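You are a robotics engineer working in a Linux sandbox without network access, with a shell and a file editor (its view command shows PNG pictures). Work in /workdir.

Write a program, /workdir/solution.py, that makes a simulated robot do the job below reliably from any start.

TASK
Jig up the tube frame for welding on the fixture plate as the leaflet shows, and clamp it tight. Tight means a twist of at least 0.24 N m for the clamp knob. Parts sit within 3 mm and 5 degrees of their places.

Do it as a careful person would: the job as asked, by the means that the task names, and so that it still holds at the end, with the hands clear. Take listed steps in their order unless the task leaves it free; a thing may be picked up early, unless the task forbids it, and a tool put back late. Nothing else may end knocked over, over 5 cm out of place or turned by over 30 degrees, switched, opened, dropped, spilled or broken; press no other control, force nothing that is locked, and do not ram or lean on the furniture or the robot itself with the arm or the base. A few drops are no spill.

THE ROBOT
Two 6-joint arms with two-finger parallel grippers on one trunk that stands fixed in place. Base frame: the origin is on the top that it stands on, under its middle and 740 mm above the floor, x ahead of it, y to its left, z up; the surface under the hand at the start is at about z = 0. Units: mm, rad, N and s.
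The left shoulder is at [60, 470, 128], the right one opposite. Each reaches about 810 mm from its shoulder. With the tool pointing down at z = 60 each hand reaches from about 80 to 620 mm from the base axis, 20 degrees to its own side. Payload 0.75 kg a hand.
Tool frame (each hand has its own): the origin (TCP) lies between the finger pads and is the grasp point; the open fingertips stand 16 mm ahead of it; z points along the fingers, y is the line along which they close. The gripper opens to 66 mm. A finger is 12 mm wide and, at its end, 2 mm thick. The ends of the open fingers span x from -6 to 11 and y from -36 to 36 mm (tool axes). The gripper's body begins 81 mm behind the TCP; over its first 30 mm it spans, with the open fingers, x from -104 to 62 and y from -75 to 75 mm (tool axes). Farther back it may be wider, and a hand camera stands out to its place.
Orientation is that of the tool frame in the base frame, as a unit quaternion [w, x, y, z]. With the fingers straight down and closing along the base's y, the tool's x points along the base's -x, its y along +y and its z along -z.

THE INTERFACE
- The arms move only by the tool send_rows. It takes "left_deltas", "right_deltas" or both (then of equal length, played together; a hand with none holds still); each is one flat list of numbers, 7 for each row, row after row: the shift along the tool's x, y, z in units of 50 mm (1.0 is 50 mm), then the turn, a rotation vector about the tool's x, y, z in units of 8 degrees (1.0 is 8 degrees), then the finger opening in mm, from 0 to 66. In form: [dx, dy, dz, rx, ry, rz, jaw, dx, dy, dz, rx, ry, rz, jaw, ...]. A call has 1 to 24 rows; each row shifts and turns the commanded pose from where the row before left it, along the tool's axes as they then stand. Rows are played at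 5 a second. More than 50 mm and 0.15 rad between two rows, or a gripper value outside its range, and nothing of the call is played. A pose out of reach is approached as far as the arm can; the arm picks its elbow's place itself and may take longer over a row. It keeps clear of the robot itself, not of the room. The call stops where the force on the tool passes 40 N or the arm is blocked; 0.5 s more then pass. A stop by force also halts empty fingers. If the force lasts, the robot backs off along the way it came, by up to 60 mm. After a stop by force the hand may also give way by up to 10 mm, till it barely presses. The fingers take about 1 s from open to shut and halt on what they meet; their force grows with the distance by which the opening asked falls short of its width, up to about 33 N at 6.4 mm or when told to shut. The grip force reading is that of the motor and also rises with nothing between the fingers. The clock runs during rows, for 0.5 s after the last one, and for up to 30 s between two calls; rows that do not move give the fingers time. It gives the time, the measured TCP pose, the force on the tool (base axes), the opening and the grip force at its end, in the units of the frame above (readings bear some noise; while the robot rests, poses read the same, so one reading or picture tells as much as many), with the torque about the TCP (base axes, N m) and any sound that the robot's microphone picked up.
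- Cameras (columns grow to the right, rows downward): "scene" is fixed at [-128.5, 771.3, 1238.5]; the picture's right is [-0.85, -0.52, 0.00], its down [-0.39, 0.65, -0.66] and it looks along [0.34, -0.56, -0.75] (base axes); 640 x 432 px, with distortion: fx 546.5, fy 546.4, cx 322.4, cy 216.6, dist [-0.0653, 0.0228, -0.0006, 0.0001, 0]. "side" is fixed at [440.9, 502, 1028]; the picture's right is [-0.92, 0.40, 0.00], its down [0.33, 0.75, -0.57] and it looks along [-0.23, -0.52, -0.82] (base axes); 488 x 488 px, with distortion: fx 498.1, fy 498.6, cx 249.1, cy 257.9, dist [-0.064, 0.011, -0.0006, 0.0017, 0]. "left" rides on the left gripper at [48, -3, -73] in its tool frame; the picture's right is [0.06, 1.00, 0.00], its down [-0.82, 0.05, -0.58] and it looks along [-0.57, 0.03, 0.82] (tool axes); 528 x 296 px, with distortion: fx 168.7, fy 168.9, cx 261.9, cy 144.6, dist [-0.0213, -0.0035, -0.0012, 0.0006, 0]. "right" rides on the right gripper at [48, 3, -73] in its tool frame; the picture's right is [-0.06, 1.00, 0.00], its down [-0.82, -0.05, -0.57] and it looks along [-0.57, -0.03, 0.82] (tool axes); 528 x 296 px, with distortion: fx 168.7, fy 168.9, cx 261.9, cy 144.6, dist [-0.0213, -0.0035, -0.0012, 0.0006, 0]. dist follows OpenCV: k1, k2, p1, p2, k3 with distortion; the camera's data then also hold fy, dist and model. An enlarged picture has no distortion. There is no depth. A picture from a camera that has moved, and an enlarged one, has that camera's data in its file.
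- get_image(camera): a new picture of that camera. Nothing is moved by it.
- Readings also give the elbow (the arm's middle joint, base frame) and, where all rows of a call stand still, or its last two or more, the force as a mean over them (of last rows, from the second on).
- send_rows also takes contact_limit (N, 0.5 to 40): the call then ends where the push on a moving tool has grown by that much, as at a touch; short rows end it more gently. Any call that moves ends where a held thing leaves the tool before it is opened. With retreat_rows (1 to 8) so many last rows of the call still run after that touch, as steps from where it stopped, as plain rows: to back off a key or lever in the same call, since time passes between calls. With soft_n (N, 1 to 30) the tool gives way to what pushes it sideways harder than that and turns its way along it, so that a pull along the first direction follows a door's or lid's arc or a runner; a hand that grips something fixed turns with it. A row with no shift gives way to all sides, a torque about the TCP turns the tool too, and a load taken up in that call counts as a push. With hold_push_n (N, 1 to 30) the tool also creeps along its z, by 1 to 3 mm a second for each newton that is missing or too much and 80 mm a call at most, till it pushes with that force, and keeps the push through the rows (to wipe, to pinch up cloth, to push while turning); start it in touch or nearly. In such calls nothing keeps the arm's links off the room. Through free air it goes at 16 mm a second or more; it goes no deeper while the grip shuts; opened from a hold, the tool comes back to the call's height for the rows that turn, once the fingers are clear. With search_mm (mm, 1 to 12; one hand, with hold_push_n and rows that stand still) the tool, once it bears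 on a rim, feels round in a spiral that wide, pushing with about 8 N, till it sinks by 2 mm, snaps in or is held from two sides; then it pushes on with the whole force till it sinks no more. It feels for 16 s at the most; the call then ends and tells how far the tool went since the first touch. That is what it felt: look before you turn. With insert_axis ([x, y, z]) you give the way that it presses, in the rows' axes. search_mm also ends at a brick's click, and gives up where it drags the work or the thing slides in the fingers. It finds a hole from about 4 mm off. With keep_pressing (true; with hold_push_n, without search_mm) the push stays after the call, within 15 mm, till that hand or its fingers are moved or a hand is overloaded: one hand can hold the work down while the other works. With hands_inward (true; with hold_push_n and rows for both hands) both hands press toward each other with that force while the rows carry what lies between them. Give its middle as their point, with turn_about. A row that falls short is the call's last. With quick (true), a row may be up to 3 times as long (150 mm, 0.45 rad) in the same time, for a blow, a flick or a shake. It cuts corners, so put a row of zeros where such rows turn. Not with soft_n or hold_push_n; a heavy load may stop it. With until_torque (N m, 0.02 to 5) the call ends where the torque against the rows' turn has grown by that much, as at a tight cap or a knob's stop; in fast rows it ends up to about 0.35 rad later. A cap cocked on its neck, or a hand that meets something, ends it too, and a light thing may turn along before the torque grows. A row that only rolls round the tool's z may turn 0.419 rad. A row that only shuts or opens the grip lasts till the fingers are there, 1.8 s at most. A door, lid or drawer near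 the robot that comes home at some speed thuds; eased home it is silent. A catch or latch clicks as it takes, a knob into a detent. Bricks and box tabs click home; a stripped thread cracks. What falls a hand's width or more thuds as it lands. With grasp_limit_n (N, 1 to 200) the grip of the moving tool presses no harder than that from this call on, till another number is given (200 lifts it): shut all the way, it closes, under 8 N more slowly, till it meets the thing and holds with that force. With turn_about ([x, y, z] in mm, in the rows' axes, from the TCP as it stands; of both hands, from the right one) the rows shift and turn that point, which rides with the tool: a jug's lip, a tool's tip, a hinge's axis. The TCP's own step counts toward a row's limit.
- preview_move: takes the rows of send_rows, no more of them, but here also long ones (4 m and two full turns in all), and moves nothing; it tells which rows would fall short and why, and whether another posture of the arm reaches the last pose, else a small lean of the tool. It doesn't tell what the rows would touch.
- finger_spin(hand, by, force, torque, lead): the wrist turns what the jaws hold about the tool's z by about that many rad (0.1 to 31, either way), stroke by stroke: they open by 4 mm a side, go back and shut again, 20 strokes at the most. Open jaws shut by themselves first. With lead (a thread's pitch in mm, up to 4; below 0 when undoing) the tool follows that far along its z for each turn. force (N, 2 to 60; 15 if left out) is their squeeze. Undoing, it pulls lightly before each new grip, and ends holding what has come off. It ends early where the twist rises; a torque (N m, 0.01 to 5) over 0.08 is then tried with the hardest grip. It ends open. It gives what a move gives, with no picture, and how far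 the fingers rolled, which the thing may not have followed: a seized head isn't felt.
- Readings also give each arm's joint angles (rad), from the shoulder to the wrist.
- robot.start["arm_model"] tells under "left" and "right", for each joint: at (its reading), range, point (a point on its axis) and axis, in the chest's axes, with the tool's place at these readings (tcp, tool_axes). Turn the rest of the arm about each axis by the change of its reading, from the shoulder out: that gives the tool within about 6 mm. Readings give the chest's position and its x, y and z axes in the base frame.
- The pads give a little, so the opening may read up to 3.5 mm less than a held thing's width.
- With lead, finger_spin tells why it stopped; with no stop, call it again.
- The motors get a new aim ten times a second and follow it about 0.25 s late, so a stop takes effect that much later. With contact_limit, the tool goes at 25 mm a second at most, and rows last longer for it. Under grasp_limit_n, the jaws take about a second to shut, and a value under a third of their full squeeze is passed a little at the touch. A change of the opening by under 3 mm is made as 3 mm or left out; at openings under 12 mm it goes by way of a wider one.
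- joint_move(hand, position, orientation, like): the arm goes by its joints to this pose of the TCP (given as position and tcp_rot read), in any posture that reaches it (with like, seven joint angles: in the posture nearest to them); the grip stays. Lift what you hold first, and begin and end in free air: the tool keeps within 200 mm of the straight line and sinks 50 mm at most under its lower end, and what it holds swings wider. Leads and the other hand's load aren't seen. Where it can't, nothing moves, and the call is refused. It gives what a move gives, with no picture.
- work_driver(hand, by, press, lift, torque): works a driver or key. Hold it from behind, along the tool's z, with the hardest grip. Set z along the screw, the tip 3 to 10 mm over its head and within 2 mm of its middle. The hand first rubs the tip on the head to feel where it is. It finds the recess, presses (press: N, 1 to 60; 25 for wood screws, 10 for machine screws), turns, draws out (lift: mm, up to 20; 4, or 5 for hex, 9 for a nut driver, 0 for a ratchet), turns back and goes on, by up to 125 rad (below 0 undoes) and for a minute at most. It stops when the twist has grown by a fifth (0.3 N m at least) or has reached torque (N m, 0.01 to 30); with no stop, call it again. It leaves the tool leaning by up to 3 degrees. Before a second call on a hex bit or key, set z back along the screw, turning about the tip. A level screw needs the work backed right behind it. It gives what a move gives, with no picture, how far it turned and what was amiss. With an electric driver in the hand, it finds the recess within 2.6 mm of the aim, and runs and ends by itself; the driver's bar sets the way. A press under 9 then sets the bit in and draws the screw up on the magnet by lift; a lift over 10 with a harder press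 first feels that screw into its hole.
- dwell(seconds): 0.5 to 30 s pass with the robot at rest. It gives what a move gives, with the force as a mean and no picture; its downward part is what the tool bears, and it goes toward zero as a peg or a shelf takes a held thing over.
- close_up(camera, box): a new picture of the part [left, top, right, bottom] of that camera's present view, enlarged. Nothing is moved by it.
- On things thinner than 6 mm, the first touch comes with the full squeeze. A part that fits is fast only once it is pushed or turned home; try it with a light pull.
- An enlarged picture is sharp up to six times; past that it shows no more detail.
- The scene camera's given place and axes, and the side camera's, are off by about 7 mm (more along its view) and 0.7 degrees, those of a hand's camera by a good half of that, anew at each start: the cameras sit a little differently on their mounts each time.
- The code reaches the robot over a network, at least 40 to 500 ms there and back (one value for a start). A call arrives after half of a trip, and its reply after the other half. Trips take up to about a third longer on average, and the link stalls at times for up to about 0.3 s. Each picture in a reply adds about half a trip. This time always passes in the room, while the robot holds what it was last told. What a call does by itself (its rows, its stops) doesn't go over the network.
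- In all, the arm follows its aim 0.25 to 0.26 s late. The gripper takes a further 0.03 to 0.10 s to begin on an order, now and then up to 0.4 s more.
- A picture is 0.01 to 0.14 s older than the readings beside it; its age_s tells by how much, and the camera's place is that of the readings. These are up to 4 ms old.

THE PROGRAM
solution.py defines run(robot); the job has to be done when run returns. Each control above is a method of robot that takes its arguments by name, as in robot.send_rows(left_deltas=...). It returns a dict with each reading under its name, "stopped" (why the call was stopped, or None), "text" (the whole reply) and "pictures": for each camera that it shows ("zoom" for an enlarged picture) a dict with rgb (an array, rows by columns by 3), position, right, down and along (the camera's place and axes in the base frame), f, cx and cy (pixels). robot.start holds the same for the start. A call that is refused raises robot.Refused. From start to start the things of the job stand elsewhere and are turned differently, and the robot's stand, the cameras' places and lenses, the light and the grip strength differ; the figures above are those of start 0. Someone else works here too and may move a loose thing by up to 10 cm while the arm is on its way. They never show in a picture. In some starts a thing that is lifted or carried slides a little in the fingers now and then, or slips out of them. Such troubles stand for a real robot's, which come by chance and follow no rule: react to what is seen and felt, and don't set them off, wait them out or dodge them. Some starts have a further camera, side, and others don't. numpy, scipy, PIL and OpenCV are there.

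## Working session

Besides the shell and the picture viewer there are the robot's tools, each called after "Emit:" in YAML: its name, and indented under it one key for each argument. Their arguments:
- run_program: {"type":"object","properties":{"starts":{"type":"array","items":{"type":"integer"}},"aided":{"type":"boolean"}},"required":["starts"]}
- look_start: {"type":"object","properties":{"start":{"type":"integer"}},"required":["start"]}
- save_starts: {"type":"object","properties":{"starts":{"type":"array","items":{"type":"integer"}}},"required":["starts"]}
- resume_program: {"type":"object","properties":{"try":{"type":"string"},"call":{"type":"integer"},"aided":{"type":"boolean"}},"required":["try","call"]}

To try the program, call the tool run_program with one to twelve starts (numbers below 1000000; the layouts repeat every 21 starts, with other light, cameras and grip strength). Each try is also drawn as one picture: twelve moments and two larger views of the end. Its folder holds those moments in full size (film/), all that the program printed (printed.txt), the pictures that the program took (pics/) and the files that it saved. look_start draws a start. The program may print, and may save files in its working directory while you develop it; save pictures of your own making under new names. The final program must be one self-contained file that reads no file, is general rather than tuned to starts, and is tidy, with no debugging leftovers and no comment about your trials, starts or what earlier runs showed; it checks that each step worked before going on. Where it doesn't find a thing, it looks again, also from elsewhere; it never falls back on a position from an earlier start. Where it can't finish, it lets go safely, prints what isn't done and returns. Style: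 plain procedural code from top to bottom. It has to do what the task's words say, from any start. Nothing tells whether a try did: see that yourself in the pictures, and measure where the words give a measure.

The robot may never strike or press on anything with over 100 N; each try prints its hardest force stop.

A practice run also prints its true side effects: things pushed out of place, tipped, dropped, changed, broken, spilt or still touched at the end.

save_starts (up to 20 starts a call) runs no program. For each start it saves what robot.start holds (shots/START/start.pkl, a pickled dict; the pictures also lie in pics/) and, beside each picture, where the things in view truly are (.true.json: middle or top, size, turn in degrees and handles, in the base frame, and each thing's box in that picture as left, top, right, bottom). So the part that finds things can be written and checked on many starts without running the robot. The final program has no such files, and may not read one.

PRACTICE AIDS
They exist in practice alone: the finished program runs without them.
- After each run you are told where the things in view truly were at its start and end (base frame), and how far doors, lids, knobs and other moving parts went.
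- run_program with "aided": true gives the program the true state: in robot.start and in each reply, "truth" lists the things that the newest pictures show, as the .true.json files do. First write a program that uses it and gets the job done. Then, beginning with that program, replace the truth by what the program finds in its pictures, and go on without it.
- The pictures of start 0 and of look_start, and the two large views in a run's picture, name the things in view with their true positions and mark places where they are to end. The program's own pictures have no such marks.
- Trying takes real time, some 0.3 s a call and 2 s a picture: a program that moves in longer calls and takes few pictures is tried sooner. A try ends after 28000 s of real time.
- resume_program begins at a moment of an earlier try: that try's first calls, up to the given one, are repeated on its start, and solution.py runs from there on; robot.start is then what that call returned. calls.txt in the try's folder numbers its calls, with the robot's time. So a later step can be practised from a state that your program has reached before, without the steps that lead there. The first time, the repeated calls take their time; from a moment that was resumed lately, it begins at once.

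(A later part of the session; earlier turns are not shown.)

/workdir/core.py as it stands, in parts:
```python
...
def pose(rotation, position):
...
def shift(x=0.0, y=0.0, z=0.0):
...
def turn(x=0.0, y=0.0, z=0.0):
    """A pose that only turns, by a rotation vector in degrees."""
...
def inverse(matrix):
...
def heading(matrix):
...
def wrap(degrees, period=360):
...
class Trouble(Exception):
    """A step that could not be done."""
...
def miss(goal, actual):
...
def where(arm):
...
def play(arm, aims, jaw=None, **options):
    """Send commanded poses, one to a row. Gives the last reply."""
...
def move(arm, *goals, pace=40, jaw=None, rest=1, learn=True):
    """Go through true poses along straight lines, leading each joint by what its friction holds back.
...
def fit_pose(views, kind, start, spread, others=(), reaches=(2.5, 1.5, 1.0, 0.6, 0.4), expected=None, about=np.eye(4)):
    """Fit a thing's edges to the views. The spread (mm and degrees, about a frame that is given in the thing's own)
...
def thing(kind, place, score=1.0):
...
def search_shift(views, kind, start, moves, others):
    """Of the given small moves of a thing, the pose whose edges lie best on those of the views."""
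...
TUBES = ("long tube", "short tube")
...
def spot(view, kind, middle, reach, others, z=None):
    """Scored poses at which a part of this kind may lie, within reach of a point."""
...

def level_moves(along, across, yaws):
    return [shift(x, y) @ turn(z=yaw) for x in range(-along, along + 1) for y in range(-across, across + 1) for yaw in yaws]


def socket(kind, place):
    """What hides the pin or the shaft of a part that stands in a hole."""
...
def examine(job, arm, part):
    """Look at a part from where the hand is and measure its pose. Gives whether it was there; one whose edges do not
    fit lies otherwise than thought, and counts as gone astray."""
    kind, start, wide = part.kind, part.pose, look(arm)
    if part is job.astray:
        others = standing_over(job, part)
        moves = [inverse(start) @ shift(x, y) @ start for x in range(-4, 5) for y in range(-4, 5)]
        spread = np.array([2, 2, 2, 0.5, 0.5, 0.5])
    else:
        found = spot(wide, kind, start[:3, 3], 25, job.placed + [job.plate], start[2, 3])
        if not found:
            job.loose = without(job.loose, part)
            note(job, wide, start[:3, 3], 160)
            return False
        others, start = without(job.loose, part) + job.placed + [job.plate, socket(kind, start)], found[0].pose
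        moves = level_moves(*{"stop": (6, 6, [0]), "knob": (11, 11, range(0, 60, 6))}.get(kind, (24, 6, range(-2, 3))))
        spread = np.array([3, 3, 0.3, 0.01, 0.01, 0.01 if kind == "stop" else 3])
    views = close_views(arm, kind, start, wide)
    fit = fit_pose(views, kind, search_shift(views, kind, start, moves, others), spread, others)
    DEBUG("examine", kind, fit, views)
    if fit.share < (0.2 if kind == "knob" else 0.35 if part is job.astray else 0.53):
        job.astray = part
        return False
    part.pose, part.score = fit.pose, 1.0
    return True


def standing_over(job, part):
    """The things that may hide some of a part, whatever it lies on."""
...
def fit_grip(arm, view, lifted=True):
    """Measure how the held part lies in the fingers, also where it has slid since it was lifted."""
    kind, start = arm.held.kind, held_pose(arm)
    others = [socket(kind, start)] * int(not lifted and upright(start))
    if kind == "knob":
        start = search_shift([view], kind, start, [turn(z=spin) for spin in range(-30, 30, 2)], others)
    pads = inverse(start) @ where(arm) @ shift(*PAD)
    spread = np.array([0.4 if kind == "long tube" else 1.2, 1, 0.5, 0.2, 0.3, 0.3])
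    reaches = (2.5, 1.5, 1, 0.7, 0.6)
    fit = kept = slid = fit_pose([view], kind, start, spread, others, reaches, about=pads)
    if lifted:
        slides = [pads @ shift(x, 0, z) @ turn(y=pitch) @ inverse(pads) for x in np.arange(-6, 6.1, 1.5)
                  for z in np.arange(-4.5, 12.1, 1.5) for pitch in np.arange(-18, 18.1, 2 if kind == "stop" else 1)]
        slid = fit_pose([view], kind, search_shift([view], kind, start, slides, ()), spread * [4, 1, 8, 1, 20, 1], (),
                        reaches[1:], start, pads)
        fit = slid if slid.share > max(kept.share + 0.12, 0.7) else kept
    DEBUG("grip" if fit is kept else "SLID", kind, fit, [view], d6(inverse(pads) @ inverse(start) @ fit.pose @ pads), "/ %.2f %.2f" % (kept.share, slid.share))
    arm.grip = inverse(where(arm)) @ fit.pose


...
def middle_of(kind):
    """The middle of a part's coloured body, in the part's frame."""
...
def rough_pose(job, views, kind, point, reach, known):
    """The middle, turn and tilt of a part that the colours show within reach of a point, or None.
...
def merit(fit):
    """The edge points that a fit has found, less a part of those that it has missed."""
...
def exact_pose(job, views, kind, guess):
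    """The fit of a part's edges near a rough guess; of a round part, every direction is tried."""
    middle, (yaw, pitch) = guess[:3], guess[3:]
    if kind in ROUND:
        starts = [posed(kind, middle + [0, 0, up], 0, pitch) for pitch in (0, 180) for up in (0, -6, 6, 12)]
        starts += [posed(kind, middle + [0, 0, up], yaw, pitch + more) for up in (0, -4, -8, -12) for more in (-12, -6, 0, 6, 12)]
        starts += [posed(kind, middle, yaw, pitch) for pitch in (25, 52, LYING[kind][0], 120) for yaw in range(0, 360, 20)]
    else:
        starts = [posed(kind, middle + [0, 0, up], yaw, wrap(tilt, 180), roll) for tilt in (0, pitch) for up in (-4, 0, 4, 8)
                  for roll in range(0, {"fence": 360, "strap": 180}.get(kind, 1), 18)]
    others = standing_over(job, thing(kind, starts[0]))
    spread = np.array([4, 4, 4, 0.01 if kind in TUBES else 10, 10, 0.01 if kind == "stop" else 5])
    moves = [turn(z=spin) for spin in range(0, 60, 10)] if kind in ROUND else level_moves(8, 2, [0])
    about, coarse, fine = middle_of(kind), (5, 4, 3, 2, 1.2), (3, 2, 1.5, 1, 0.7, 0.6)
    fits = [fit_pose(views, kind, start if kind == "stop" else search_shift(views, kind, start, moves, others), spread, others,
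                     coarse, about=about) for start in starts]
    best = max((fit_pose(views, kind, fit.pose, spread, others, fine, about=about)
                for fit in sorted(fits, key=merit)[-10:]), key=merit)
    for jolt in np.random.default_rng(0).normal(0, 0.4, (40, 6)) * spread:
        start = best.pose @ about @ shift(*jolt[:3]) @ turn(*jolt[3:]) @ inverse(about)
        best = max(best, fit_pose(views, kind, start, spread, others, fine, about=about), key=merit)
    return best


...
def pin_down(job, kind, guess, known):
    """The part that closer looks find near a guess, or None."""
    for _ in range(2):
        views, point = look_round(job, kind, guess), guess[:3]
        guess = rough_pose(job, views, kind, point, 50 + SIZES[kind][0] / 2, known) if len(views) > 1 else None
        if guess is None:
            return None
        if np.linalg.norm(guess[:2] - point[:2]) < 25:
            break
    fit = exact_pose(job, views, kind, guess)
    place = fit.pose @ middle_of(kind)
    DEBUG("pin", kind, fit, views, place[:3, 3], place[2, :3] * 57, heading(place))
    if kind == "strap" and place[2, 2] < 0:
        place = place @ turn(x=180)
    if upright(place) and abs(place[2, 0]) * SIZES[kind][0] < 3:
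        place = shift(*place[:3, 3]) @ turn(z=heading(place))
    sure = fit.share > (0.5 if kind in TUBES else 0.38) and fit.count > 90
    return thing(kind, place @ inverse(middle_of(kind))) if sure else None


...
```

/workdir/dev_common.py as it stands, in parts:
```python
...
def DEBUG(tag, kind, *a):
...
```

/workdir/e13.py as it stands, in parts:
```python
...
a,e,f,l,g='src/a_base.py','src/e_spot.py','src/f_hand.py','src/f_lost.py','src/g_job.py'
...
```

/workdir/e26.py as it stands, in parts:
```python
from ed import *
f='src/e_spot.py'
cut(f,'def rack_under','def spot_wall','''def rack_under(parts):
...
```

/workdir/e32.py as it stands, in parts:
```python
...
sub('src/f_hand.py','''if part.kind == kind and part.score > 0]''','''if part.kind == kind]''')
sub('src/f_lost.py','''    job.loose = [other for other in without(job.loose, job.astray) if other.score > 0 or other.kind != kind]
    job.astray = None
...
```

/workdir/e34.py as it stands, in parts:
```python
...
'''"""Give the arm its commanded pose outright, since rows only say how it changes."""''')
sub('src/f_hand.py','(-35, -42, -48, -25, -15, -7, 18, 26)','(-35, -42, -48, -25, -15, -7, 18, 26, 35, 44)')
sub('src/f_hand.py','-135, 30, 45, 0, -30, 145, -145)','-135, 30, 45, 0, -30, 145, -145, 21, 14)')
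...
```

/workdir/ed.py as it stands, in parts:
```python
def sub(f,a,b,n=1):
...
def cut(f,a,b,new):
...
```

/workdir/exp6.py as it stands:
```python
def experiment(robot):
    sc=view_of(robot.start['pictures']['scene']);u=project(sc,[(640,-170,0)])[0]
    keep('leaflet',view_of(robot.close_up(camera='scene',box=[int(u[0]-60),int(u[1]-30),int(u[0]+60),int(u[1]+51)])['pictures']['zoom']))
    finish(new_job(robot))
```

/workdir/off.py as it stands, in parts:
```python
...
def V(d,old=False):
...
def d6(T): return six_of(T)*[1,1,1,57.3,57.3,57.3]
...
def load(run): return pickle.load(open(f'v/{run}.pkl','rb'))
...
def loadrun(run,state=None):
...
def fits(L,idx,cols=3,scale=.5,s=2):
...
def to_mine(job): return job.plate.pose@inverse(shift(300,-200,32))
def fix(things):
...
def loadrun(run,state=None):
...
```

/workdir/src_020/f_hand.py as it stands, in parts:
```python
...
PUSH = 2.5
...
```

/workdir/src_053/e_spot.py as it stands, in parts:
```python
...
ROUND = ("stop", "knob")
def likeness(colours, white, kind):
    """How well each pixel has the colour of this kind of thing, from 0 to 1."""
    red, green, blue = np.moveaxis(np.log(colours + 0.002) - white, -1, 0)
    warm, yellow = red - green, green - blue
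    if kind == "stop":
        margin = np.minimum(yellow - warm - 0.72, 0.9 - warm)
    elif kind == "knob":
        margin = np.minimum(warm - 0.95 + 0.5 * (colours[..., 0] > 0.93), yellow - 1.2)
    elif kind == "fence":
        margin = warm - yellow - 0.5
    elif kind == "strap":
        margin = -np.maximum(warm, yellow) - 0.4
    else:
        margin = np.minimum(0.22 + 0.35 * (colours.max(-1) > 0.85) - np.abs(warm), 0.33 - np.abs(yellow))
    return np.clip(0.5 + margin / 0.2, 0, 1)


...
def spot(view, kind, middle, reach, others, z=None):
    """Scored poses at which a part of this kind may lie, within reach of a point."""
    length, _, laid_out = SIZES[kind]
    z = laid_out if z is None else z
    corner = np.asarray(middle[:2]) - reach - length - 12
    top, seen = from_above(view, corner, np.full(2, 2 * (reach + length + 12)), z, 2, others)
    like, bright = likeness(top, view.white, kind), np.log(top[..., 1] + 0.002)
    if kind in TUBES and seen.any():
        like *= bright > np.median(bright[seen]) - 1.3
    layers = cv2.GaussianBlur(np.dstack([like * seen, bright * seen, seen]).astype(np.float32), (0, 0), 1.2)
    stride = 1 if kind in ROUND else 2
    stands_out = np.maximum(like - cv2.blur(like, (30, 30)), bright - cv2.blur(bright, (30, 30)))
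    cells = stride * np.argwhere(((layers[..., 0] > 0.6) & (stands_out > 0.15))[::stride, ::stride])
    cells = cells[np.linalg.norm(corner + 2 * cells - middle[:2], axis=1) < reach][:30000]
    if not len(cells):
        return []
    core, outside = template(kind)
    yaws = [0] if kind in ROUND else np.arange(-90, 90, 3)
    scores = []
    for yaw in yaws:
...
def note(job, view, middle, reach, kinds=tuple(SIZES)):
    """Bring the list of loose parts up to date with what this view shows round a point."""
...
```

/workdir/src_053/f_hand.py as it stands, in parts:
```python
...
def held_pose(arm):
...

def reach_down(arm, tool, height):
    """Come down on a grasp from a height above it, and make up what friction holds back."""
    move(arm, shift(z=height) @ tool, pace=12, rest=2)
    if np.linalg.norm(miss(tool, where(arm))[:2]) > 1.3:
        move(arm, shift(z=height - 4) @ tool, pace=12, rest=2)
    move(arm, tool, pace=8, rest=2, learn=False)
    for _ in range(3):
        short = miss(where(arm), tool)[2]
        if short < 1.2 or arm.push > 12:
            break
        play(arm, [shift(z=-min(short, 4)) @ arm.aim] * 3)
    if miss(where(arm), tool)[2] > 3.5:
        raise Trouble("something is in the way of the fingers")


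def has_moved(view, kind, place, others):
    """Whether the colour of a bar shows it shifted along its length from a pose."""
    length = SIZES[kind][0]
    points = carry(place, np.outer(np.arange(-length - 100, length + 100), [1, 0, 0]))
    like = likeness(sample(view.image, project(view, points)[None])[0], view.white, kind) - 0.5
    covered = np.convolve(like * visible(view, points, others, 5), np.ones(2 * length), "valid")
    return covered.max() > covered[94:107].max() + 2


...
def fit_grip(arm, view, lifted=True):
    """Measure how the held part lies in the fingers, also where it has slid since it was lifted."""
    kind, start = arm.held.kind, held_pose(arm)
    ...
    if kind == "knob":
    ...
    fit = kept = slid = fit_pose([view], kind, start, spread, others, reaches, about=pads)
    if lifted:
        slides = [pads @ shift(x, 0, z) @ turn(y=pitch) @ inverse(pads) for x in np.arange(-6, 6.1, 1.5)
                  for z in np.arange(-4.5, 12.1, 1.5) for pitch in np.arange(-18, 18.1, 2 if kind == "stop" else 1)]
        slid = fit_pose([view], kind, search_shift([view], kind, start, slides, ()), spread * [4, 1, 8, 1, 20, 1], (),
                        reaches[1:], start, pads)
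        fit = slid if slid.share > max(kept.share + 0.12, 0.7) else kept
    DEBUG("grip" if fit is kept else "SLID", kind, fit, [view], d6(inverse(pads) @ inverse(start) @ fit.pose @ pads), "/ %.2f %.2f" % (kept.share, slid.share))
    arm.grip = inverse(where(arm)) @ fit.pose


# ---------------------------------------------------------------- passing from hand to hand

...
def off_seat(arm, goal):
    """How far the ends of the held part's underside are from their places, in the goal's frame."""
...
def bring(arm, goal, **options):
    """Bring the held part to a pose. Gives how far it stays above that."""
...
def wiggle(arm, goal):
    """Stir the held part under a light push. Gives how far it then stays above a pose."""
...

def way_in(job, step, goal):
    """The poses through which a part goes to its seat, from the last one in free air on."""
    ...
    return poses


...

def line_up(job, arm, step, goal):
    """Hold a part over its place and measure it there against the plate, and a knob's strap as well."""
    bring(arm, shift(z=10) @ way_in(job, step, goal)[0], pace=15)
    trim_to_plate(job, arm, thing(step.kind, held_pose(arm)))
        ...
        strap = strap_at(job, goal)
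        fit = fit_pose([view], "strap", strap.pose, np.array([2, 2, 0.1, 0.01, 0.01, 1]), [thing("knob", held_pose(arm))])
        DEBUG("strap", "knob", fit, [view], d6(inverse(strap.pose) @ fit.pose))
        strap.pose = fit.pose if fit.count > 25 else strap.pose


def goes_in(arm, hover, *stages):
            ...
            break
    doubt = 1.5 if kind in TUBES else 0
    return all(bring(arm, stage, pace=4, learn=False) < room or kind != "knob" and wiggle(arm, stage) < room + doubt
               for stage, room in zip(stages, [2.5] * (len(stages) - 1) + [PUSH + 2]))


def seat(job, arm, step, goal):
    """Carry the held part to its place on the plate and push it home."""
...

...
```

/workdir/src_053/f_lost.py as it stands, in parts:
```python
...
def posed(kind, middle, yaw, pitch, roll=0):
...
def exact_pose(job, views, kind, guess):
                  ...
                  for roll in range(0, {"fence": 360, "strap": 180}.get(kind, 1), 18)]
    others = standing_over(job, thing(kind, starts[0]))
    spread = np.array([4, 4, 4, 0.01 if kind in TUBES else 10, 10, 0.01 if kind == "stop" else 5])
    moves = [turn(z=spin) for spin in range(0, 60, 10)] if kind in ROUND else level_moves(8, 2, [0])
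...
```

```bash
cd /workdir && grep -n -A22 '^def search_shift' src/*.py | cut -d- -f2- | cut -c1-140; cat ed.py; cat > e35.py <<'E'
from ed import *
sub('src/e_spot.py','''        margin = np.minimum(warm - 0.95 + 0.5 * (colours[..., 0] > 0.93), yellow - 1.2)
''','''        in_glare = np.minimum(warm - 0.9, yellow - warm + 0.3)
        margin = np.maximum(np.minimum(warm - 0.95 + 0.5 * (colours[..., 0] > 0.93), yellow - 1.2), in_glare)
''')
sub('src/e_spot.py','''        like *= bright > np.median(bright[seen]) - 1.3
    layers''','''        like *= bright > np.median(bright[seen]) - 1.3
    elif kind in ROUND:
        like = ndimage.grey_closing(like, 7)
    layers''')
E
python3 e35.py; ./build.sh exp6.py; cat > an66.py <<'E'
from off import *
import collections
for run,L,loose,plate,wall in pickle.load(open('v/surveys.pkl','rb')):
    job=SimpleNamespace(placed=[],plate=thing('plate',plate),astray=None,loose=[],left=SimpleNamespace(points=[[60,470,0]]),right=SimpleNamespace(points=[[60,-470,0]],wall=wall))
    for d in L:
        v=V(d)
        if v.pose[1,3]<-400 and abs(v.pose[0,3]-331)<20 or abs(v.pose[1,3]+40)<40 and v.arm=='right' and v.pose[2,3]>250: note(job,v,v.pose[:2,3],330,('knob','stop'))
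    print(run[:3],run[9:],[(round(float(p.score),2),int(p.pose[0,3])) for p in job.loose if p.kind=='knob'],[round(float(p.score),2) for p in job.loose if p.kind=='stop'][-2:],sum(p.kind=='stop' for p in job.loose),'was',[round(float(s),2) for k,_,s in loose if k=='stop'][-1:])
E
python3 an66.py
```

```text
src/d_calib.py:38:def search_shift(views, kind, start, moves, others):
39-    """Of the given small moves of a thing, the pose whose edges lie best on those of the views."""
40-    scores = np.zeros(len(moves))
41-    for view in views:
42-        edges = edges_in_view(view, kind, start, others)
43-        edges = edges[::1 + len(edges) // 200]
44-        soft = cv2.GaussianBlur(view.image, (0, 0), 1.3)
45-        level = np.linalg.norm(cv2.GaussianBlur(view.image, (0, 0), 2.5), axis=2, keepdims=True) + 0.015
46-        slope_y, slope_x = [slope / level for slope in np.gradient(soft, axis=(0, 1))]
47-        if len(edges):
48-            places = inverse(view.pose) @ start @ np.array(moves)
49-            pixels, ahead = [to_pixels(view, points @ places[:, :3, :3].transpose(0, 2, 1) + places[:, None, :3, 3])
50-                             for points in (edges[:, :3], edges[:, :3] + 0.1 * edges[:, 3:])]
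51-            along = (ahead - pixels) / (np.linalg.norm(ahead - pixels, axis=2, keepdims=True) + 1e-9)
52-            across = sample(slope_x, pixels) * along[..., 1:] - sample(slope_y, pixels) * along[..., :1]
53-            scores += (np.tanh(np.linalg.norm(across, axis=2) / 0.12) * in_frame(view, pixels, 1)).sum(1)
54-    return start @ moves[scores.argmax()]
55-
56-
57-def sight_plate(arm, plate, view, start, others=(), doubt=0.0):
58-    """Fit the plate in a view and keep what that tells about the arm. Gives whether it was seen."""
59-    if doubt:
60-        steps = np.arange(-doubt, doubt + 0.1, 1.5)
def sub(f,a,b,n=1):
    s=open(f).read();assert s.count(a)>=1,(f,a);open(f,'w').write(s.replace(a,b) if n==0 else s.replace(a,b,n))
def cut(f,a,b,new):
    s=open(f).read();i=s.index(a);j=s.index(b,i+1) if b else len(s);open(f,'w').write(s[:i]+new+s[j:])
036 10 [(0.92, 288), (0.78, 216)] [0.87, 0.85] 6 was [0.87]
036 11 [(0.94, 324), (0.86, 254)] [0.83, 0.82] 6 was [0.81]
036 12 [(0.93, 307), (0.79, 237)] [0.87, 0.86] 6 was [0.86]
036 13 [(0.95, 315), (0.86, 245)] [0.85, 0.85] 6 was [0.85]
036 7 [(0.94, 310), (0.81, 240)] [0.86, 0.85] 6 was [0.87]
036 9 [(0.94, 325), (0.88, 255)] [0.84, 0.84] 6 was [0.83]
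037 16 [(0.94, 347), (0.91, 275)] [0.82, 0.8] 6 was [0.75]
037 17 [(0.93, 311), (0.79, 239)] [0.84, 0.83] 6 was [0.83]
037 18 [(0.94, 328), (0.86, 256)] [0.82, 0.81] 6 was [0.83]
037 19 [(0.94, 281), (0.78, 209)] [0.84, 0.83] 6 was [0.84]
037 21 [(0.91, 330), (0.83, 258)] [0.85, 0.82] 6 was [0.83]
037 22 [(0.95, 334), (0.85, 264)] [0.82, 0.81] 6 was [0.83]
037 23 [(0.92, 309), (0.82, 239)] [0.85, 0.84] 6 was [0.84]
037 25 [(0.95, 328), (0.9, 256)] [0.85, 0.81] 6 was [0.85]
050 14 [(0.95, 322), (0.87, 252)] [0.84, 0.84] 6 was [0.81]
050 15 [(0.9, 270), (0.73, 196)] [0.84, 0.83] 6 was [0.84]
050 20 [(0.95, 309), (0.81, 239)] [0.87, 0.85] 6 was [0.84]
050 24 [(0.88, 292), (0.74, 218)] [0.84, 0.84] 6 was [0.83]
050 26 [(0.95, 323), (0.89, 253)] [0.84, 0.83] 6 was [0.83]
050 27 [(0.94, 336), (0.88, 264)] [0.79, 0.71] 6 was [0.71]
050 28 [(0.94, 310), (0.84, 240)] [0.85, 0.85] 6 was [0.84]
050 29 [(0.89, 290), (0.76, 218)] [0.85, 0.85] 6 was [0.84]
050 30 [(0.93, 326), (0.85, 256)] [0.85, 0.82] 6 was [0.83]
050 31 [(0.93, 289), (0.76, 215)] [0.85, 0.85] 6 was [0.87]
050 32 [(0.95, 326), (0.88, 256)] [0.84, 0.83] 6 was [0.83]
050 8 [(0.95, 288), (0.81, 216)] [0.87, 0.82] 6 was [0.85]
054 36 [(0.88, 271), (0.74, 195)] [0.88, 0.87] 6 was [0.87]
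054 40 [(0.91, 284), (0.74, 210)] [0.86, 0.85] 6 was [0.84]
054 45 [(0.81, 293), (0.73, 219)] [0.87, 0.87] 6 was [0.86]
054 47 [(0.91, 323), (0.86, 251)] [0.82, 0.81] 6 was [0.83]
054 48 [(0.93, 335), (0.76, 263)] [0.81, 0.78] 6 was [0.76]
054 50 [(0.92, 288), (0.74, 216)] [0.85, 0.83] 6 was [0.83]
054 52 [(0.93, 290), (0.68, 216)] [0.86, 0.86] 6 was [0.85]
```

```bash
cd /workdir && cat > an67.py <<'E'
from off import *
D,L,job=loadrun('054_start52',50)
fix(job.placed+job.loose+[job.plate])
true=to_mine(job)@np.r_[209,-515,75,1];print(true)
for idx in ([195,196,197],[206,207,208],[241,242,243]):
    views=[L[i] for i in idx];t=time.time()
    g=rough_pose(job,views,'knob',true[:3]-[0,0,10],59,job.loose+job.placed);print('guess',g)
    f=exact_pose(job,views,'knob',g);print('  exact',f.pose[:3,3],f.pose[2,:3]*57,'%.2f'%f.share,f.count,'%.0f'%merit(f),'%.0fs'%(time.time()-t))
    st=search_shift(views,'knob',shift(*true[:3]),level_moves(6,6,range(0,60,6)),[])
    for others in ([],[thing('sleeve',st)]):
        f=fit_pose(views,'knob',st,np.array([4,4,4,10,10,5]),others,(3, 2, 1.5, 1, 0.7, 0.6),about=middle_of('knob'));print('  true ',f.pose[:3,3],f.pose[2,:3]*57,'%.2f'%f.share,f.count,'%.0f'%merit(f))
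E
python3 an67.py; cat t.py | head -30
```

```text
[ 213.98 -505.88   75.      1.  ]
guess [ 219.24 -509.82   58.95  -38.19  114.95]
  exact [ 216.93 -505.31   61.05] [-2.04 -5.3  56.72] 0.30 134 11 15s
  true  [ 213.41 -506.74   76.67] [ 0.22  0.85 56.99] 0.54 253 167
  true  [ 213.41 -506.7    76.6 ] [ 0.05 -0.3  57.  ] 0.57 203 141
guess [ 218.59 -513.68   61.4   -57.22  -97.92]
  exact [ 216.51 -509.84   63.35] [-1.61  0.71 56.97] 0.27 111 -9 16s
  true  [ 213.16 -506.52   76.28] [ 0.79 -0.29 56.99] 0.58 251 179
  true  [ 213.22 -506.54   76.3 ] [-0.05 -0.16 57.  ] 0.62 220 165
guess [ 214.69 -507.31   66.8    62.8  -167.51]
  exact [ 213.05 -506.24   77.26] [ 0.86 -0.23 56.99] 0.53 234 150 14s
  true  [ 213.03 -506.32   77.16] [ 0.68  0.16 57.  ] 0.50 221 131
  true  [ 213.02 -506.33   77.13] [ 0.75  0.24 56.99] 0.52 190 120
from off import *
import multiprocessing as mp,glob
cv2.setNumThreads(1)
S=[s for s in pickle.load(open('v/pins.pkl','rb')) if s['kind']==sys.argv[1]]
def desc(kind,P): return 'tilt %.0f yaw %.0f %s'%(tilt(P),np.degrees(np.arctan2(*P[1::-1,2])),carry(P@middle_of(kind),[0,0,0]).round(0))
def one(s):
    job=pickle.load(open(sorted(glob.glob('runs/%s/state_*.pkl'%s['run']))[-1],'rb'))[0];fix([job.plate]);job.loose=job.placed=[]
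    if not isinstance(job.right.wall,np.ndarray): job.right.wall=shift(y=-600)
    kind=s['kind'];views=[V(d) for d in s['views']];t=time.time()
    g=rough_pose(job,views,kind,s['mid'],30,[]);fit=exact_pose(job,views,kind,g)
    return '%s %d was %.2f %d | rough %s | %.2f %d %s t%.0f'%(s['run'],s['i'],s['share'],s['n'],desc(kind,posed(kind,g[:3],*g[3:])),fit.share,fit.count,desc(kind,fit.pose),time.time()-t),fit.pose
with mp.Pool(2) as p: R=p.map(one,S)
for o,_ in R: print(o)
pickle.dump([r[1] for r in R],open('v/r.pkl','wb'))
```

```bash
cd /workdir && python3 t.py knob > v/t_before.txt; cat > e36.py <<'E'
from ed import *
sub('src/f_lost.py','''    if kind in ROUND:
        starts = [posed(kind, middle + [0, 0, up], 0, pitch) for pitch in (0, 180) for up in (0, -6, 6, 12)]
''','''    others = standing_over(job, thing(kind, posed(kind, middle, 0, 0)))
    if kind in ROUND:
        around = level_moves(7, 7, range(0, 60, 10) if kind == "knob" else [0])
        starts = [search_shift(views, kind, posed(kind, middle + [0, 0, up], 0, 0), around, others) for up in range(-6, 15, 2)]
        starts += [posed(kind, middle + [0, 0, up], 0, pitch) for pitch in (0, 180) for up in (0, -6, 6, 12)]
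''')
sub('src/f_lost.py','''    others = standing_over(job, thing(kind, starts[0]))
''','')
E
python3 e36.py; ./build.sh exp6.py; python3 an67.py | grep exact; python3 t.py knob > v/t_after.txt; paste -d'\n' v/t_before.txt v/t_after.txt | cut -d'|' -f3 | paste - - | cut -c1-150
```

```text
  exact [ 213.41 -506.75   76.68] [ 0.27  0.9  56.99] 0.55 257 173 16s
  exact [ 213.14 -506.62   76.38] [ 1.09  1.04 56.98] 0.62 270 202 15s
  exact [ 212.91 -506.48   76.82] [ 2.51  1.58 56.92] 0.50 228 137 17s
 0.69 361 tilt 76 yaw 3 [211.  37.  18.] t14	 0.69 361 tilt 76 yaw 3 [211.  37.  18.] t17
 0.54 261 tilt 1 yaw -171 [ 212. -539.   68.] t16	 0.54 261 tilt 1 yaw -171 [ 212. -539.   68.] t18
 0.54 257 tilt 1 yaw -169 [ 212. -538.   67.] t15	 0.54 257 tilt 1 yaw -169 [ 212. -538.   67.] t18
 0.58 357 tilt 77 yaw -179 [415.  31.  17.] t16	 0.58 357 tilt 77 yaw -179 [415.  31.  17.] t16
 0.56 348 tilt 76 yaw 179 [412.  35.  15.] t13	 0.56 348 tilt 76 yaw 179 [412.  35.  15.] t16
 0.57 352 tilt 76 yaw 179 [411.  34.  17.] t14	 0.57 352 tilt 76 yaw 179 [411.  34.  17.] t15
 0.61 314 tilt 23 yaw 66 [ 312. -136.   90.] t14	 0.61 314 tilt 23 yaw 66 [ 312. -136.   90.] t16
 0.70 288 tilt 100 yaw -40 [ 216. -586.   16.] t8	 0.70 288 tilt 100 yaw -40 [ 216. -586.   16.] t11
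 0.78 479 tilt 101 yaw -40 [ 215. -586.   17.] t15	 0.78 479 tilt 101 yaw -40 [ 215. -586.   17.] t16
 0.76 474 tilt 101 yaw -40 [ 215. -586.   17.] t14	 0.76 474 tilt 101 yaw -40 [ 215. -586.   17.] t16
 0.70 427 tilt 76 yaw 2 [209.  31.  19.] t14	 0.70 427 tilt 76 yaw 2 [209.  31.  19.] t15
 0.71 398 tilt 76 yaw -2 [204.  18.  18.] t12	 0.71 398 tilt 76 yaw -2 [204.  18.  18.] t15
 0.54 329 tilt 105 yaw 7 [ 341. -525.   37.] t13	 0.54 329 tilt 105 yaw 7 [ 341. -525.   37.] t15
```

```bash
cd /workdir && cat > an68.py <<'E'
from off import *
import re
for run,i,state in (('054_start48',51,4),('054_start48',65,5),('050_start30',None,None)):
    if i is None:
        l=[x for x in open(f'runs/{run}/notes.txt') if 'examine stop' in x];l=min(l,key=lambda x:x.split('sh')[1]);print(l.strip());i=int(l.split('#')[1]);state=0
    D,L,job=loadrun(run,state);fix(job.placed+job.loose+[job.plate]);wide,v=L[i-1],L[i];old=v.fits[0][1]
    f=spot(wide,'stop',old[:3,3],25,job.placed+[job.plate],40)[0];print('spot',f.pose[:3,3],f.score,'old',old[:3,3])
    others=[socket('stop',f.pose)];spread=np.array([3,3,.3,.01,.01,.01])
    for name,st in (('direct',f.pose),('search',search_shift([v],'stop',f.pose,level_moves(6,6,[0]),others)),('fine',search_shift([v],'stop',f.pose,[shift(x,y) for x in np.arange(-4,4.1,.33) for y in np.arange(-4,4.1,.33)],others))):
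        r=fit_pose([v],'stop',st,spread,others);print(' ',name,st[:3,3],r.pose[:3,3],'%.2f'%r.share)
E
python3 an68.py
```

```text
spot [ 423.97 -540.77   40.  ] 0.7841715 old [ 424.97 -541.77   39.99]
  direct [ 423.97 -540.77   40.  ] [ 424.53 -540.32   40.05] 0.79
  search [ 424.97 -541.77   40.  ] [ 424.98 -541.76   39.99] 0.32
  fine [ 424.59 -540.48   40.  ] [ 424.53 -540.32   40.05] 0.79
spot [ 479.78 -538.92   40.  ] 0.77272445 old [ 480.78 -539.92   40.  ]
  direct [ 479.78 -538.92   40.  ] [ 479.43 -539.42   40.03] 0.77
  search [ 480.78 -539.92   40.  ] [ 479.43 -539.42   40.03] 0.77
  fine [ 479.41 -539.62   40.  ] [ 479.43 -539.42   40.03] 0.77
108 examine stop sh0.41 n41 #58
spot [ 472.02 -528.67   40.  ] 0.7650276 old [ 473.02 -525.67   39.99]
  direct [ 472.02 -528.67   40.  ] [ 471.5  -528.86   39.99] 0.48
  search [ 473.02 -525.67   40.  ] [ 473.02 -525.66   39.99] 0.41
  fine [ 471.32 -527.06   40.  ] [ 471.43 -527.19   39.91] 0.79
```

```bash
cd /workdir && cat > e37.py <<'E'
from ed import *
H='src/f_hand.py'
sub(H,'''def level_moves(along, across, yaws):
    return [shift(x, y) @ turn(z=yaw) for x in range(-along, along + 1) for y in range(-across, across + 1) for yaw in yaws]
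''','''def level_moves(along, across, yaws=(0,), step=1.0):
    return [shift(x, y) @ turn(z=yaw) for x in np.arange(-along, along + 0.1, step)
            for y in np.arange(-across, across + 0.1, step) for yaw in yaws]
''')
sub(H,'''        moves = [inverse(start) @ shift(x, y) @ start for x in range(-4, 5) for y in range(-4, 5)]
''','''        moves = [inverse(start) @ level @ start for level in level_moves(4, 4, step=0.5)]
''')
sub(H,'''{"stop": (6, 6, [0]), "knob": (11, 11, range(0, 60, 6))}.get(kind, (24, 6, range(-2, 3))))''',
'''{"stop": (6, 6, [0], 0.4), "knob": (9, 9, range(0, 60, 6), 0.6)}.get(kind, (24, 6, range(-2, 3))))''')
sub(H,'(0.2 if kind == "knob" else 0.35','(0.24 if kind == "knob" else 0.35')
sub('src/f_lost.py','level_moves(8, 2, [0])','level_moves(8, 2)')
sub('src/f_lost.py','(0.5 if kind in TUBES else 0.38)','(0.5 if kind in TUBES else 0.45)')
cut(H,'''    fit = kept = slid = fit_pose(''','''    arm.grip = inverse(where(arm)) @ fit.pose''','''    fit = fit_pose([view], kind, start, spread, others, reaches, about=pads)
    slides = [shift(x, 0, z) @ turn(y=pitch) for x in np.arange(-6, 6.1, 1.5) for z in np.arange(-4.5, 12.1, 1.5)
              for pitch in np.arange(-18, 18.1, 2 if kind == "stop" else 1)]
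    for moves in (level_moves(0, 3, np.arange(-2, 2.1, 0.5), 0.5), slides) if lifted else ():
        moved = search_shift([view], kind, start, pads @ np.array(moves) @ inverse(pads), ())
        slid = fit_pose([view], kind, moved, spread * [4, 1, 8, 1, 20, 1], (), reaches[1:], start, pads)
        DEBUG("slid?", kind, "%.2f %.2f" % (fit.share, slid.share))
        fit = slid if slid.share > max(fit.share + 0.12, 0.7) else fit
    DEBUG("grip", kind, fit, [view], d6(inverse(pads) @ inverse(start) @ fit.pose @ pads))
    if lifted and fit.share < 0.3:
        raise Trouble("the %s cannot be measured in the fingers" % kind)
''')
E
python3 e37.py; ./build.sh exp6.py; cat > an69.py <<'E'
from off import *
import core,re,glob,multiprocessing as mp
cv2.setNumThreads(1)
def one(run):
    D=pickle.load(open(f'runs/{run}/log.pkl','rb'))['log'];out=[];prev=None;last=''
    for l in open(f'runs/{run}/notes.txt'):
        m=re.match(r'(\d+) (grip|SLID) ([a-z ]+) sh([\d.]+) n(\d+) #(\d+)',l)
        if m:
            d=D[int(m[6])];T=[t for k,t in d['fits'] if k==m[3]][0]
            if ' grasp ' not in last and prev is not None and float(m[4])<.72:
                arm=SimpleNamespace(held=thing(m[3],T),grip=prev);core.where=lambda a:d['tool'];res=[]
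                core.DEBUG=lambda tag,kind,*a:res.append(a[0] if tag=='slid?' else '%.2f %s'%(a[0].share,a[2].round(1)));core.d6=d6
                try: core.fit_grip(arm,V(d))
                except Trouble as t: res.append('TROUBLE')
                out.append('%s #%s %s %s was %s | %s'%(run,m[6],m[3],m[2],m[4],' | '.join(res)))
            prev=inverse(d['tool'])@T
        last=l
    return out
with mp.Pool(2) as p:
    for o in p.map(one,[r[5:] for r in sorted(glob.glob('runs/03[67]_start*')+glob.glob('runs/05[04]_start*'))]):
        for x in o: print(x)
E
python3 an69.py
```

```text
036_start10 #150 short tube grip was 0.68 | 0.68 0.84 | 0.84 0.73 | 0.84 [-0.5 -0.8  0.  -0.   0.6 -0.6]
036_start10 #163 strap grip was 0.61 | 0.60 0.98 | 0.98 0.71 | 0.98 [ 1.1 -1.8 -0.2 -0.  -0.  -0.1]
036_start11 #82 long tube grip was 0.60 | 0.60 0.90 | 0.90 0.69 | 0.90 [-0.1  1.5 -0.2  0.   0.2  0. ]
036_start11 #163 knob grip was 0.54 | 0.54 0.53 | 0.54 0.57 | 0.54 [ 0.3 -0.8  0.1 -0.   0.   0.1]
036_start13 #173 knob grip was 0.45 | 0.45 0.45 | 0.45 0.70 | 0.45 [ 0.4  0.7 -0.  -0.1  0.   0.1]
036_start7 #82 long tube grip was 0.61 | 0.61 0.83 | 0.83 0.49 | 0.83 [-0.   1.1  0.6  0.  -0.1 -0.3]
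036_start9 #82 long tube grip was 0.71 | 0.71 0.93 | 0.93 0.76 | 0.93 [ 1.3  1.3 -1.6  0.   0.9  0.4]
037_start16 #177 knob grip was 0.65 | 0.65 0.64 | 0.65 0.64 | 0.65 [-0.  -0.8  0.  -0.   0.   0. ]
037_start18 #90 long tube grip was 0.59 | 0.48 0.84 | 0.84 0.44 | 0.84 [ 0.2  1.3 -0.2  0.  -0.1 -0.3]
037_start18 #109 short tube grip was 0.69 | 0.69 0.80 | 0.69 0.75 | 0.69 [ 0.4 -0.7 -0.1  0.   0.  -0. ]
037_start21 #89 long tube grip was 0.71 | 0.71 0.70 | 0.71 0.80 | 0.71 [ 0.  -0.6  0.1 -0.  -0.  -0.1]
037_start22 #89 long tube grip was 0.68 | 0.68 0.80 | 0.68 0.70 | 0.68 [ 0.1  0.3  0.2  0.   0.1 -0.2]
037_start23 #99 short tube grip was 0.69 | 0.69 0.79 | 0.69 0.77 | 0.69 [ 0.1 -0.6 -0.1 -0.   0.  -0.1]
037_start25 #82 long tube grip was 0.33 | 0.34 0.72 | 0.72 0.55 | 0.72 [-0.9 -1.4  0.3 -0.   0.2  0.1]
050_start14 #128 short tube grip was 0.64 | 0.65 0.77 | 0.77 0.75 | 0.77 [ 0.2 -0.5 -1.1 -0.   0.7 -0.5]
050_start14 #155 knob grip was 0.41 | 0.41 0.60 | 0.41 0.39 | 0.41 [ 0.1 -0.9 -0.   0.1  0.  -0.1]
050_start14 #168 knob grip was 0.62 | 0.62 0.60 | 0.62 0.59 | 0.62 [ 0.3 -0.7 -0.  -0.  -0.  -0. ]
050_start20 #132 short tube grip was 0.65 | 0.65 0.76 | 0.65 0.66 | 0.65 [-0.4 -0.2 -0.1 -0.   0.  -0.1]
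050_start28 #101 short tube SLID was 0.70 | 0.28 0.40 | 0.28 0.70 | 0.70 [-1.5  0.3 -3.6  0.  11.3 -0.2]
050_start30 #89 long tube grip was 0.70 | 0.70 0.89 | 0.89 0.69 | 0.89 [ 1.   1.5 -1.8  0.   0.8  0.4]
050_start30 #106 short tube grip was 0.70 | 0.70 0.77 | 0.70 0.77 | 0.70 [ 0.3 -0.2 -0.3  0.   0.   0.1]
050_start32 #153 knob grip was 0.65 | 0.65 0.65 | 0.65 0.41 | 0.65 [ 0.2  1.1 -0.3 -0.   0.2  0.1]
054_start36 #119 short tube grip was 0.67 | 0.66 0.69 | 0.66 0.73 | 0.66 [ 0.5 -0.4  0.2  0.   0.   0.1]
054_start36 #162 knob grip was 0.67 | 0.67 0.64 | 0.67 0.64 | 0.67 [-0.1  0.4 -0.2 -0.1  0.2  0.1]
054_start40 #82 long tube grip was 0.66 | 0.66 0.75 | 0.66 0.68 | 0.66 [-0.1 -1.1 -0.3 -0.  -0.1  0.3]
054_start40 #108 short tube grip was 0.70 | 0.70 0.78 | 0.70 0.78 | 0.70 [-0.  -0.3  0.   0.   0.   0.1]
054_start45 #82 long tube grip was 0.66 | 0.66 0.88 | 0.88 0.41 | 0.88 [-0.1 -1.8  0.2 -0.   0.4 -0.1]
054_start45 #144 strap grip was 0.31 | 0.31 1.00 | 1.00 0.46 | 1.00 [ 0.3  1.9 -0.1 -0.   0.  -0. ]
054_start47 #163 knob grip was 0.70 | 0.70 0.77 | 0.70 0.77 | 0.70 [-0.4 -0.1 -0.4 -0.   0.2  0.1]
054_start50 #106 short tube grip was 0.69 | 0.69 0.73 | 0.69 0.76 | 0.69 [ 0.  -0.3 -0.3  0.  -0.   0.1]
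054_start52 #248 knob grip was 0.25 | 0.25 0.33 | 0.25 0.35 | 0.25 [-0.1 -0.5 -0.2  0.   0.  -0. ] | TROUBLE
```

```bash
cd /workdir && cat > e38.py <<'E'
from ed import *
H='src/f_hand.py'
cut(H,'''    slides = [shift(x, 0, z) @ turn(y=pitch) for x''','''    DEBUG("grip", kind, fit''','''    if lifted:
        asides = level_moves(0, 3, np.arange(-2, 2.1, 0.5), 0.5)
        slides = [shift(x, 0, z) @ turn(y=pitch) for x in np.arange(-6, 6.1, 1.5) for z in np.arange(-4.5, 12.1, 1.5)
                  for pitch in np.arange(-18, 18.1, 2 if kind == "stop" else 1)]
        aside, slid = [fit_pose([view], kind, search_shift([view], kind, start, pads @ np.array(moves) @ inverse(pads), ()),
                                spread * freer, (), reaches[1:], start, pads)
                       for moves, freer in ((asides, 1), (slides, np.array([4, 1, 8, 1, 20, 1])))]
        DEBUG("slid?", kind, "%.2f %.2f %.2f" % (fit.share, aside.share, slid.share))
        fit = aside if aside.share > fit.share + 0.03 else fit
        fit = slid if slid.share > max(fit.share + 0.12, 0.7) else fit
''')
# knob insertion
sub(H,'''        fit = fit_pose([view], "strap", strap.pose, np.array([2, 2, 0.1, 0.01, 0.01, 1]), [thing("knob", held_pose(arm))])
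        DEBUG("strap", "knob", fit, [view], d6(inverse(strap.pose) @ fit.pose))
        strap.pose = fit.pose if fit.count > 25 else strap.pose
''','''        knob = [thing("knob", held_pose(arm))]
        starts = [strap.pose, search_shift([view], "strap", strap.pose, level_moves(10, 10, range(-4, 5), 0.7), knob)]
        fit = max((fit_pose([view], "strap", start, np.array([2, 2, 0.1, 0.01, 0.01, 1]), knob) for start in starts), key=merit)
        DEBUG("strap", "knob", fit, [view], d6(inverse(strap.pose) @ fit.pose))
        if fit.share < 0.45 or abs(wrap(heading(fit.pose) - heading(job.plate.pose), 180)) > 3.5:
            raise Trouble("the strap has shifted under the knob")
        strap.pose = fit.pose
''')
sub(H,'''        try:
            line_up(job, arm, step, goal)
            if goes_in''','''        line_up(job, arm, step, goal)
        try:
            if goes_in''')
sub(H,'''def way_in(job''','''def press_on(arm, goal):
    """Make up what friction holds back on the way down. Gives how far the held part then stays above a pose."""
    sink_to(arm, goal @ inverse(arm.grip), 8)
    DEBUG("press", arm.held.kind, off_seat(arm, goal).ravel(), arm.push)
    return miss(where(arm), goal @ inverse(arm.grip))[2]


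def way_in(job''')
sub(H,'''    doubt = 1.5 if kind in TUBES else 0
    return all(bring(arm, stage, pace=4, learn=False) < room or kind != "knob" and wiggle(arm, stage) < room + doubt
''','''    doubt, urge = 1.5 if kind in TUBES else 0, press_on if kind == "knob" else wiggle
    return all(bring(arm, stage, pace=4, learn=False) < room or urge(arm, stage) < room + doubt
''')
cut(H,'def reach_down(','def has_moved(','''def sink_to(arm, tool, push):
    """Make up what friction holds back on the way down to a pose, short of a push of so many newtons.
    Gives how far the tool then stays above it."""
    for _ in range(3):
        short = miss(where(arm), tool)[2]
        if short < 1.2 or arm.push > push:
            break
        play(arm, [shift(z=-min(short, 4)) @ arm.aim] * 3)
    return miss(where(arm), tool)[2]


def reach_down(arm, tool, height):
    """Come down on a grasp from a height above it."""
    move(arm, shift(z=height) @ tool, pace=12, rest=2)
    if np.linalg.norm(miss(tool, where(arm))[:2]) > 1.3:
        move(arm, shift(z=height - 4) @ tool, pace=12, rest=2)
    move(arm, tool, pace=8, rest=2, learn=False)
    if sink_to(arm, tool, 12) > 3.5:
        raise Trouble("something is in the way of the fingers")


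''')
cut(H,'def press_on(','def way_in(','')
cut(H,'    doubt, urge =','def seat(','''    for stage, room in zip(stages, [2.5] * (len(stages) - 1) + [PUSH + 2]):
        if bring(arm, stage, pace=4, learn=False) >= room:
            short = sink_to(arm, stage @ inverse(arm.grip), 8) if kind == "knob" else wiggle(arm, stage)
            DEBUG("urged", kind, float(short), arm.push)
            if short >= room + 1.5 * (kind in TUBES):
                return False
    return True


''')
E
python3 e38.py; ./build.sh exp6.py; python3 an69.py | cut -c1-120
```

```text
036_start10 #150 short tube grip was 0.68 | 0.68 0.84 0.73 | 0.84 [-0.5 -0.8  0.4 -0.   0.3 -0.6]
036_start10 #163 strap grip was 0.61 | 0.60 0.99 0.71 | 0.99 [ 1.  -1.8 -0.1 -0.   0.  -0.1]
036_start11 #82 long tube grip was 0.60 | 0.60 0.86 0.69 | 0.86 [ 0.   1.4  0.   0.   0.1 -0. ]
036_start11 #163 knob grip was 0.54 | 0.54 0.54 0.57 | 0.54 [ 0.3 -0.8  0.1 -0.   0.   0.1]
036_start13 #173 knob grip was 0.45 | 0.45 0.46 0.70 | 0.45 [ 0.4  0.7 -0.  -0.1  0.   0.1]
036_start7 #82 long tube grip was 0.61 | 0.61 0.82 0.49 | 0.82 [ 0.   1.1  0.3  0.   0.  -0.3]
036_start9 #82 long tube grip was 0.71 | 0.71 0.88 0.76 | 0.88 [ 0.2  1.5 -0.   0.   0.2  0.5]
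037_start16 #177 knob grip was 0.65 | 0.65 0.64 0.64 | 0.65 [-0.  -0.8  0.  -0.   0.   0. ]
037_start18 #90 long tube grip was 0.59 | 0.48 0.83 0.44 | 0.83 [-0.   1.3 -0.2  0.  -0.1 -0.4]
037_start18 #109 short tube grip was 0.69 | 0.69 0.66 0.75 | 0.69 [ 0.4 -0.7 -0.1  0.   0.  -0. ]
037_start21 #89 long tube grip was 0.71 | 0.71 0.71 0.80 | 0.71 [ 0.  -0.6  0.1 -0.  -0.  -0.1]
037_start22 #89 long tube grip was 0.68 | 0.68 0.71 0.70 | 0.68 [ 0.1  0.3  0.2  0.   0.1 -0.2]
037_start23 #99 short tube grip was 0.69 | 0.69 0.69 0.77 | 0.69 [ 0.1 -0.6 -0.1 -0.   0.  -0.1]
037_start25 #82 long tube grip was 0.33 | 0.34 0.66 0.55 | 0.66 [-0.  -1.3  0.1 -0.  -0.   0. ]
050_start14 #128 short tube grip was 0.64 | 0.65 0.63 0.75 | 0.65 [-0.2  0.3  0.1 -0.  -0.   0. ]
050_start14 #155 knob grip was 0.41 | 0.41 0.59 0.39 | 0.59 [ 0.3 -1.2 -0.2  0.   0.3 -0. ]
050_start14 #168 knob grip was 0.62 | 0.62 0.61 0.59 | 0.62 [ 0.3 -0.7 -0.  -0.  -0.  -0. ]
050_start20 #132 short tube grip was 0.65 | 0.65 0.64 0.66 | 0.65 [-0.4 -0.2 -0.1 -0.   0.  -0.1]
050_start28 #101 short tube SLID was 0.70 | 0.28 0.28 0.70 | 0.70 [-1.5  0.3 -3.6  0.  11.3 -0.2]
050_start30 #89 long tube grip was 0.70 | 0.70 0.75 0.69 | 0.75 [0.1 1.2 0.  0.  0.  0.3]
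050_start30 #106 short tube grip was 0.70 | 0.70 0.70 0.77 | 0.70 [ 0.3 -0.2 -0.3  0.   0.   0.1]
050_start32 #153 knob grip was 0.65 | 0.65 0.66 0.41 | 0.65 [ 0.2  1.1 -0.3 -0.   0.2  0.1]
054_start36 #119 short tube grip was 0.67 | 0.66 0.70 0.73 | 0.70 [ 0.5 -1.1  0.1 -0.   0.1 -0.4]
054_start36 #162 knob grip was 0.67 | 0.67 0.68 0.64 | 0.67 [-0.1  0.4 -0.2 -0.1  0.2  0.1]
054_start40 #82 long tube grip was 0.66 | 0.66 0.75 0.68 | 0.75 [-0.1 -1.4 -0.2 -0.  -0.1  0. ]
054_start40 #108 short tube grip was 0.70 | 0.70 0.71 0.78 | 0.70 [-0.  -0.3  0.   0.   0.   0.1]
054_start45 #82 long tube grip was 0.66 | 0.66 0.88 0.41 | 0.88 [ 0.1 -1.8  0.2 -0.   0.3 -0.1]
054_start45 #144 strap grip was 0.31 | 0.31 1.00 0.46 | 1.00 [ 0.2  1.9 -0.1  0.   0.  -0. ]
054_start47 #163 knob grip was 0.70 | 0.70 0.69 0.77 | 0.70 [-0.4 -0.1 -0.4 -0.   0.2  0.1]
054_start50 #106 short tube grip was 0.69 | 0.69 0.70 0.76 | 0.69 [ 0.  -0.3 -0.3  0.  -0.   0.1]
054_start52 #248 knob grip was 0.25 | 0.25 0.34 0.35 | 0.34 [ 0.2 -1.4  0.   0.   0.   0. ]
```

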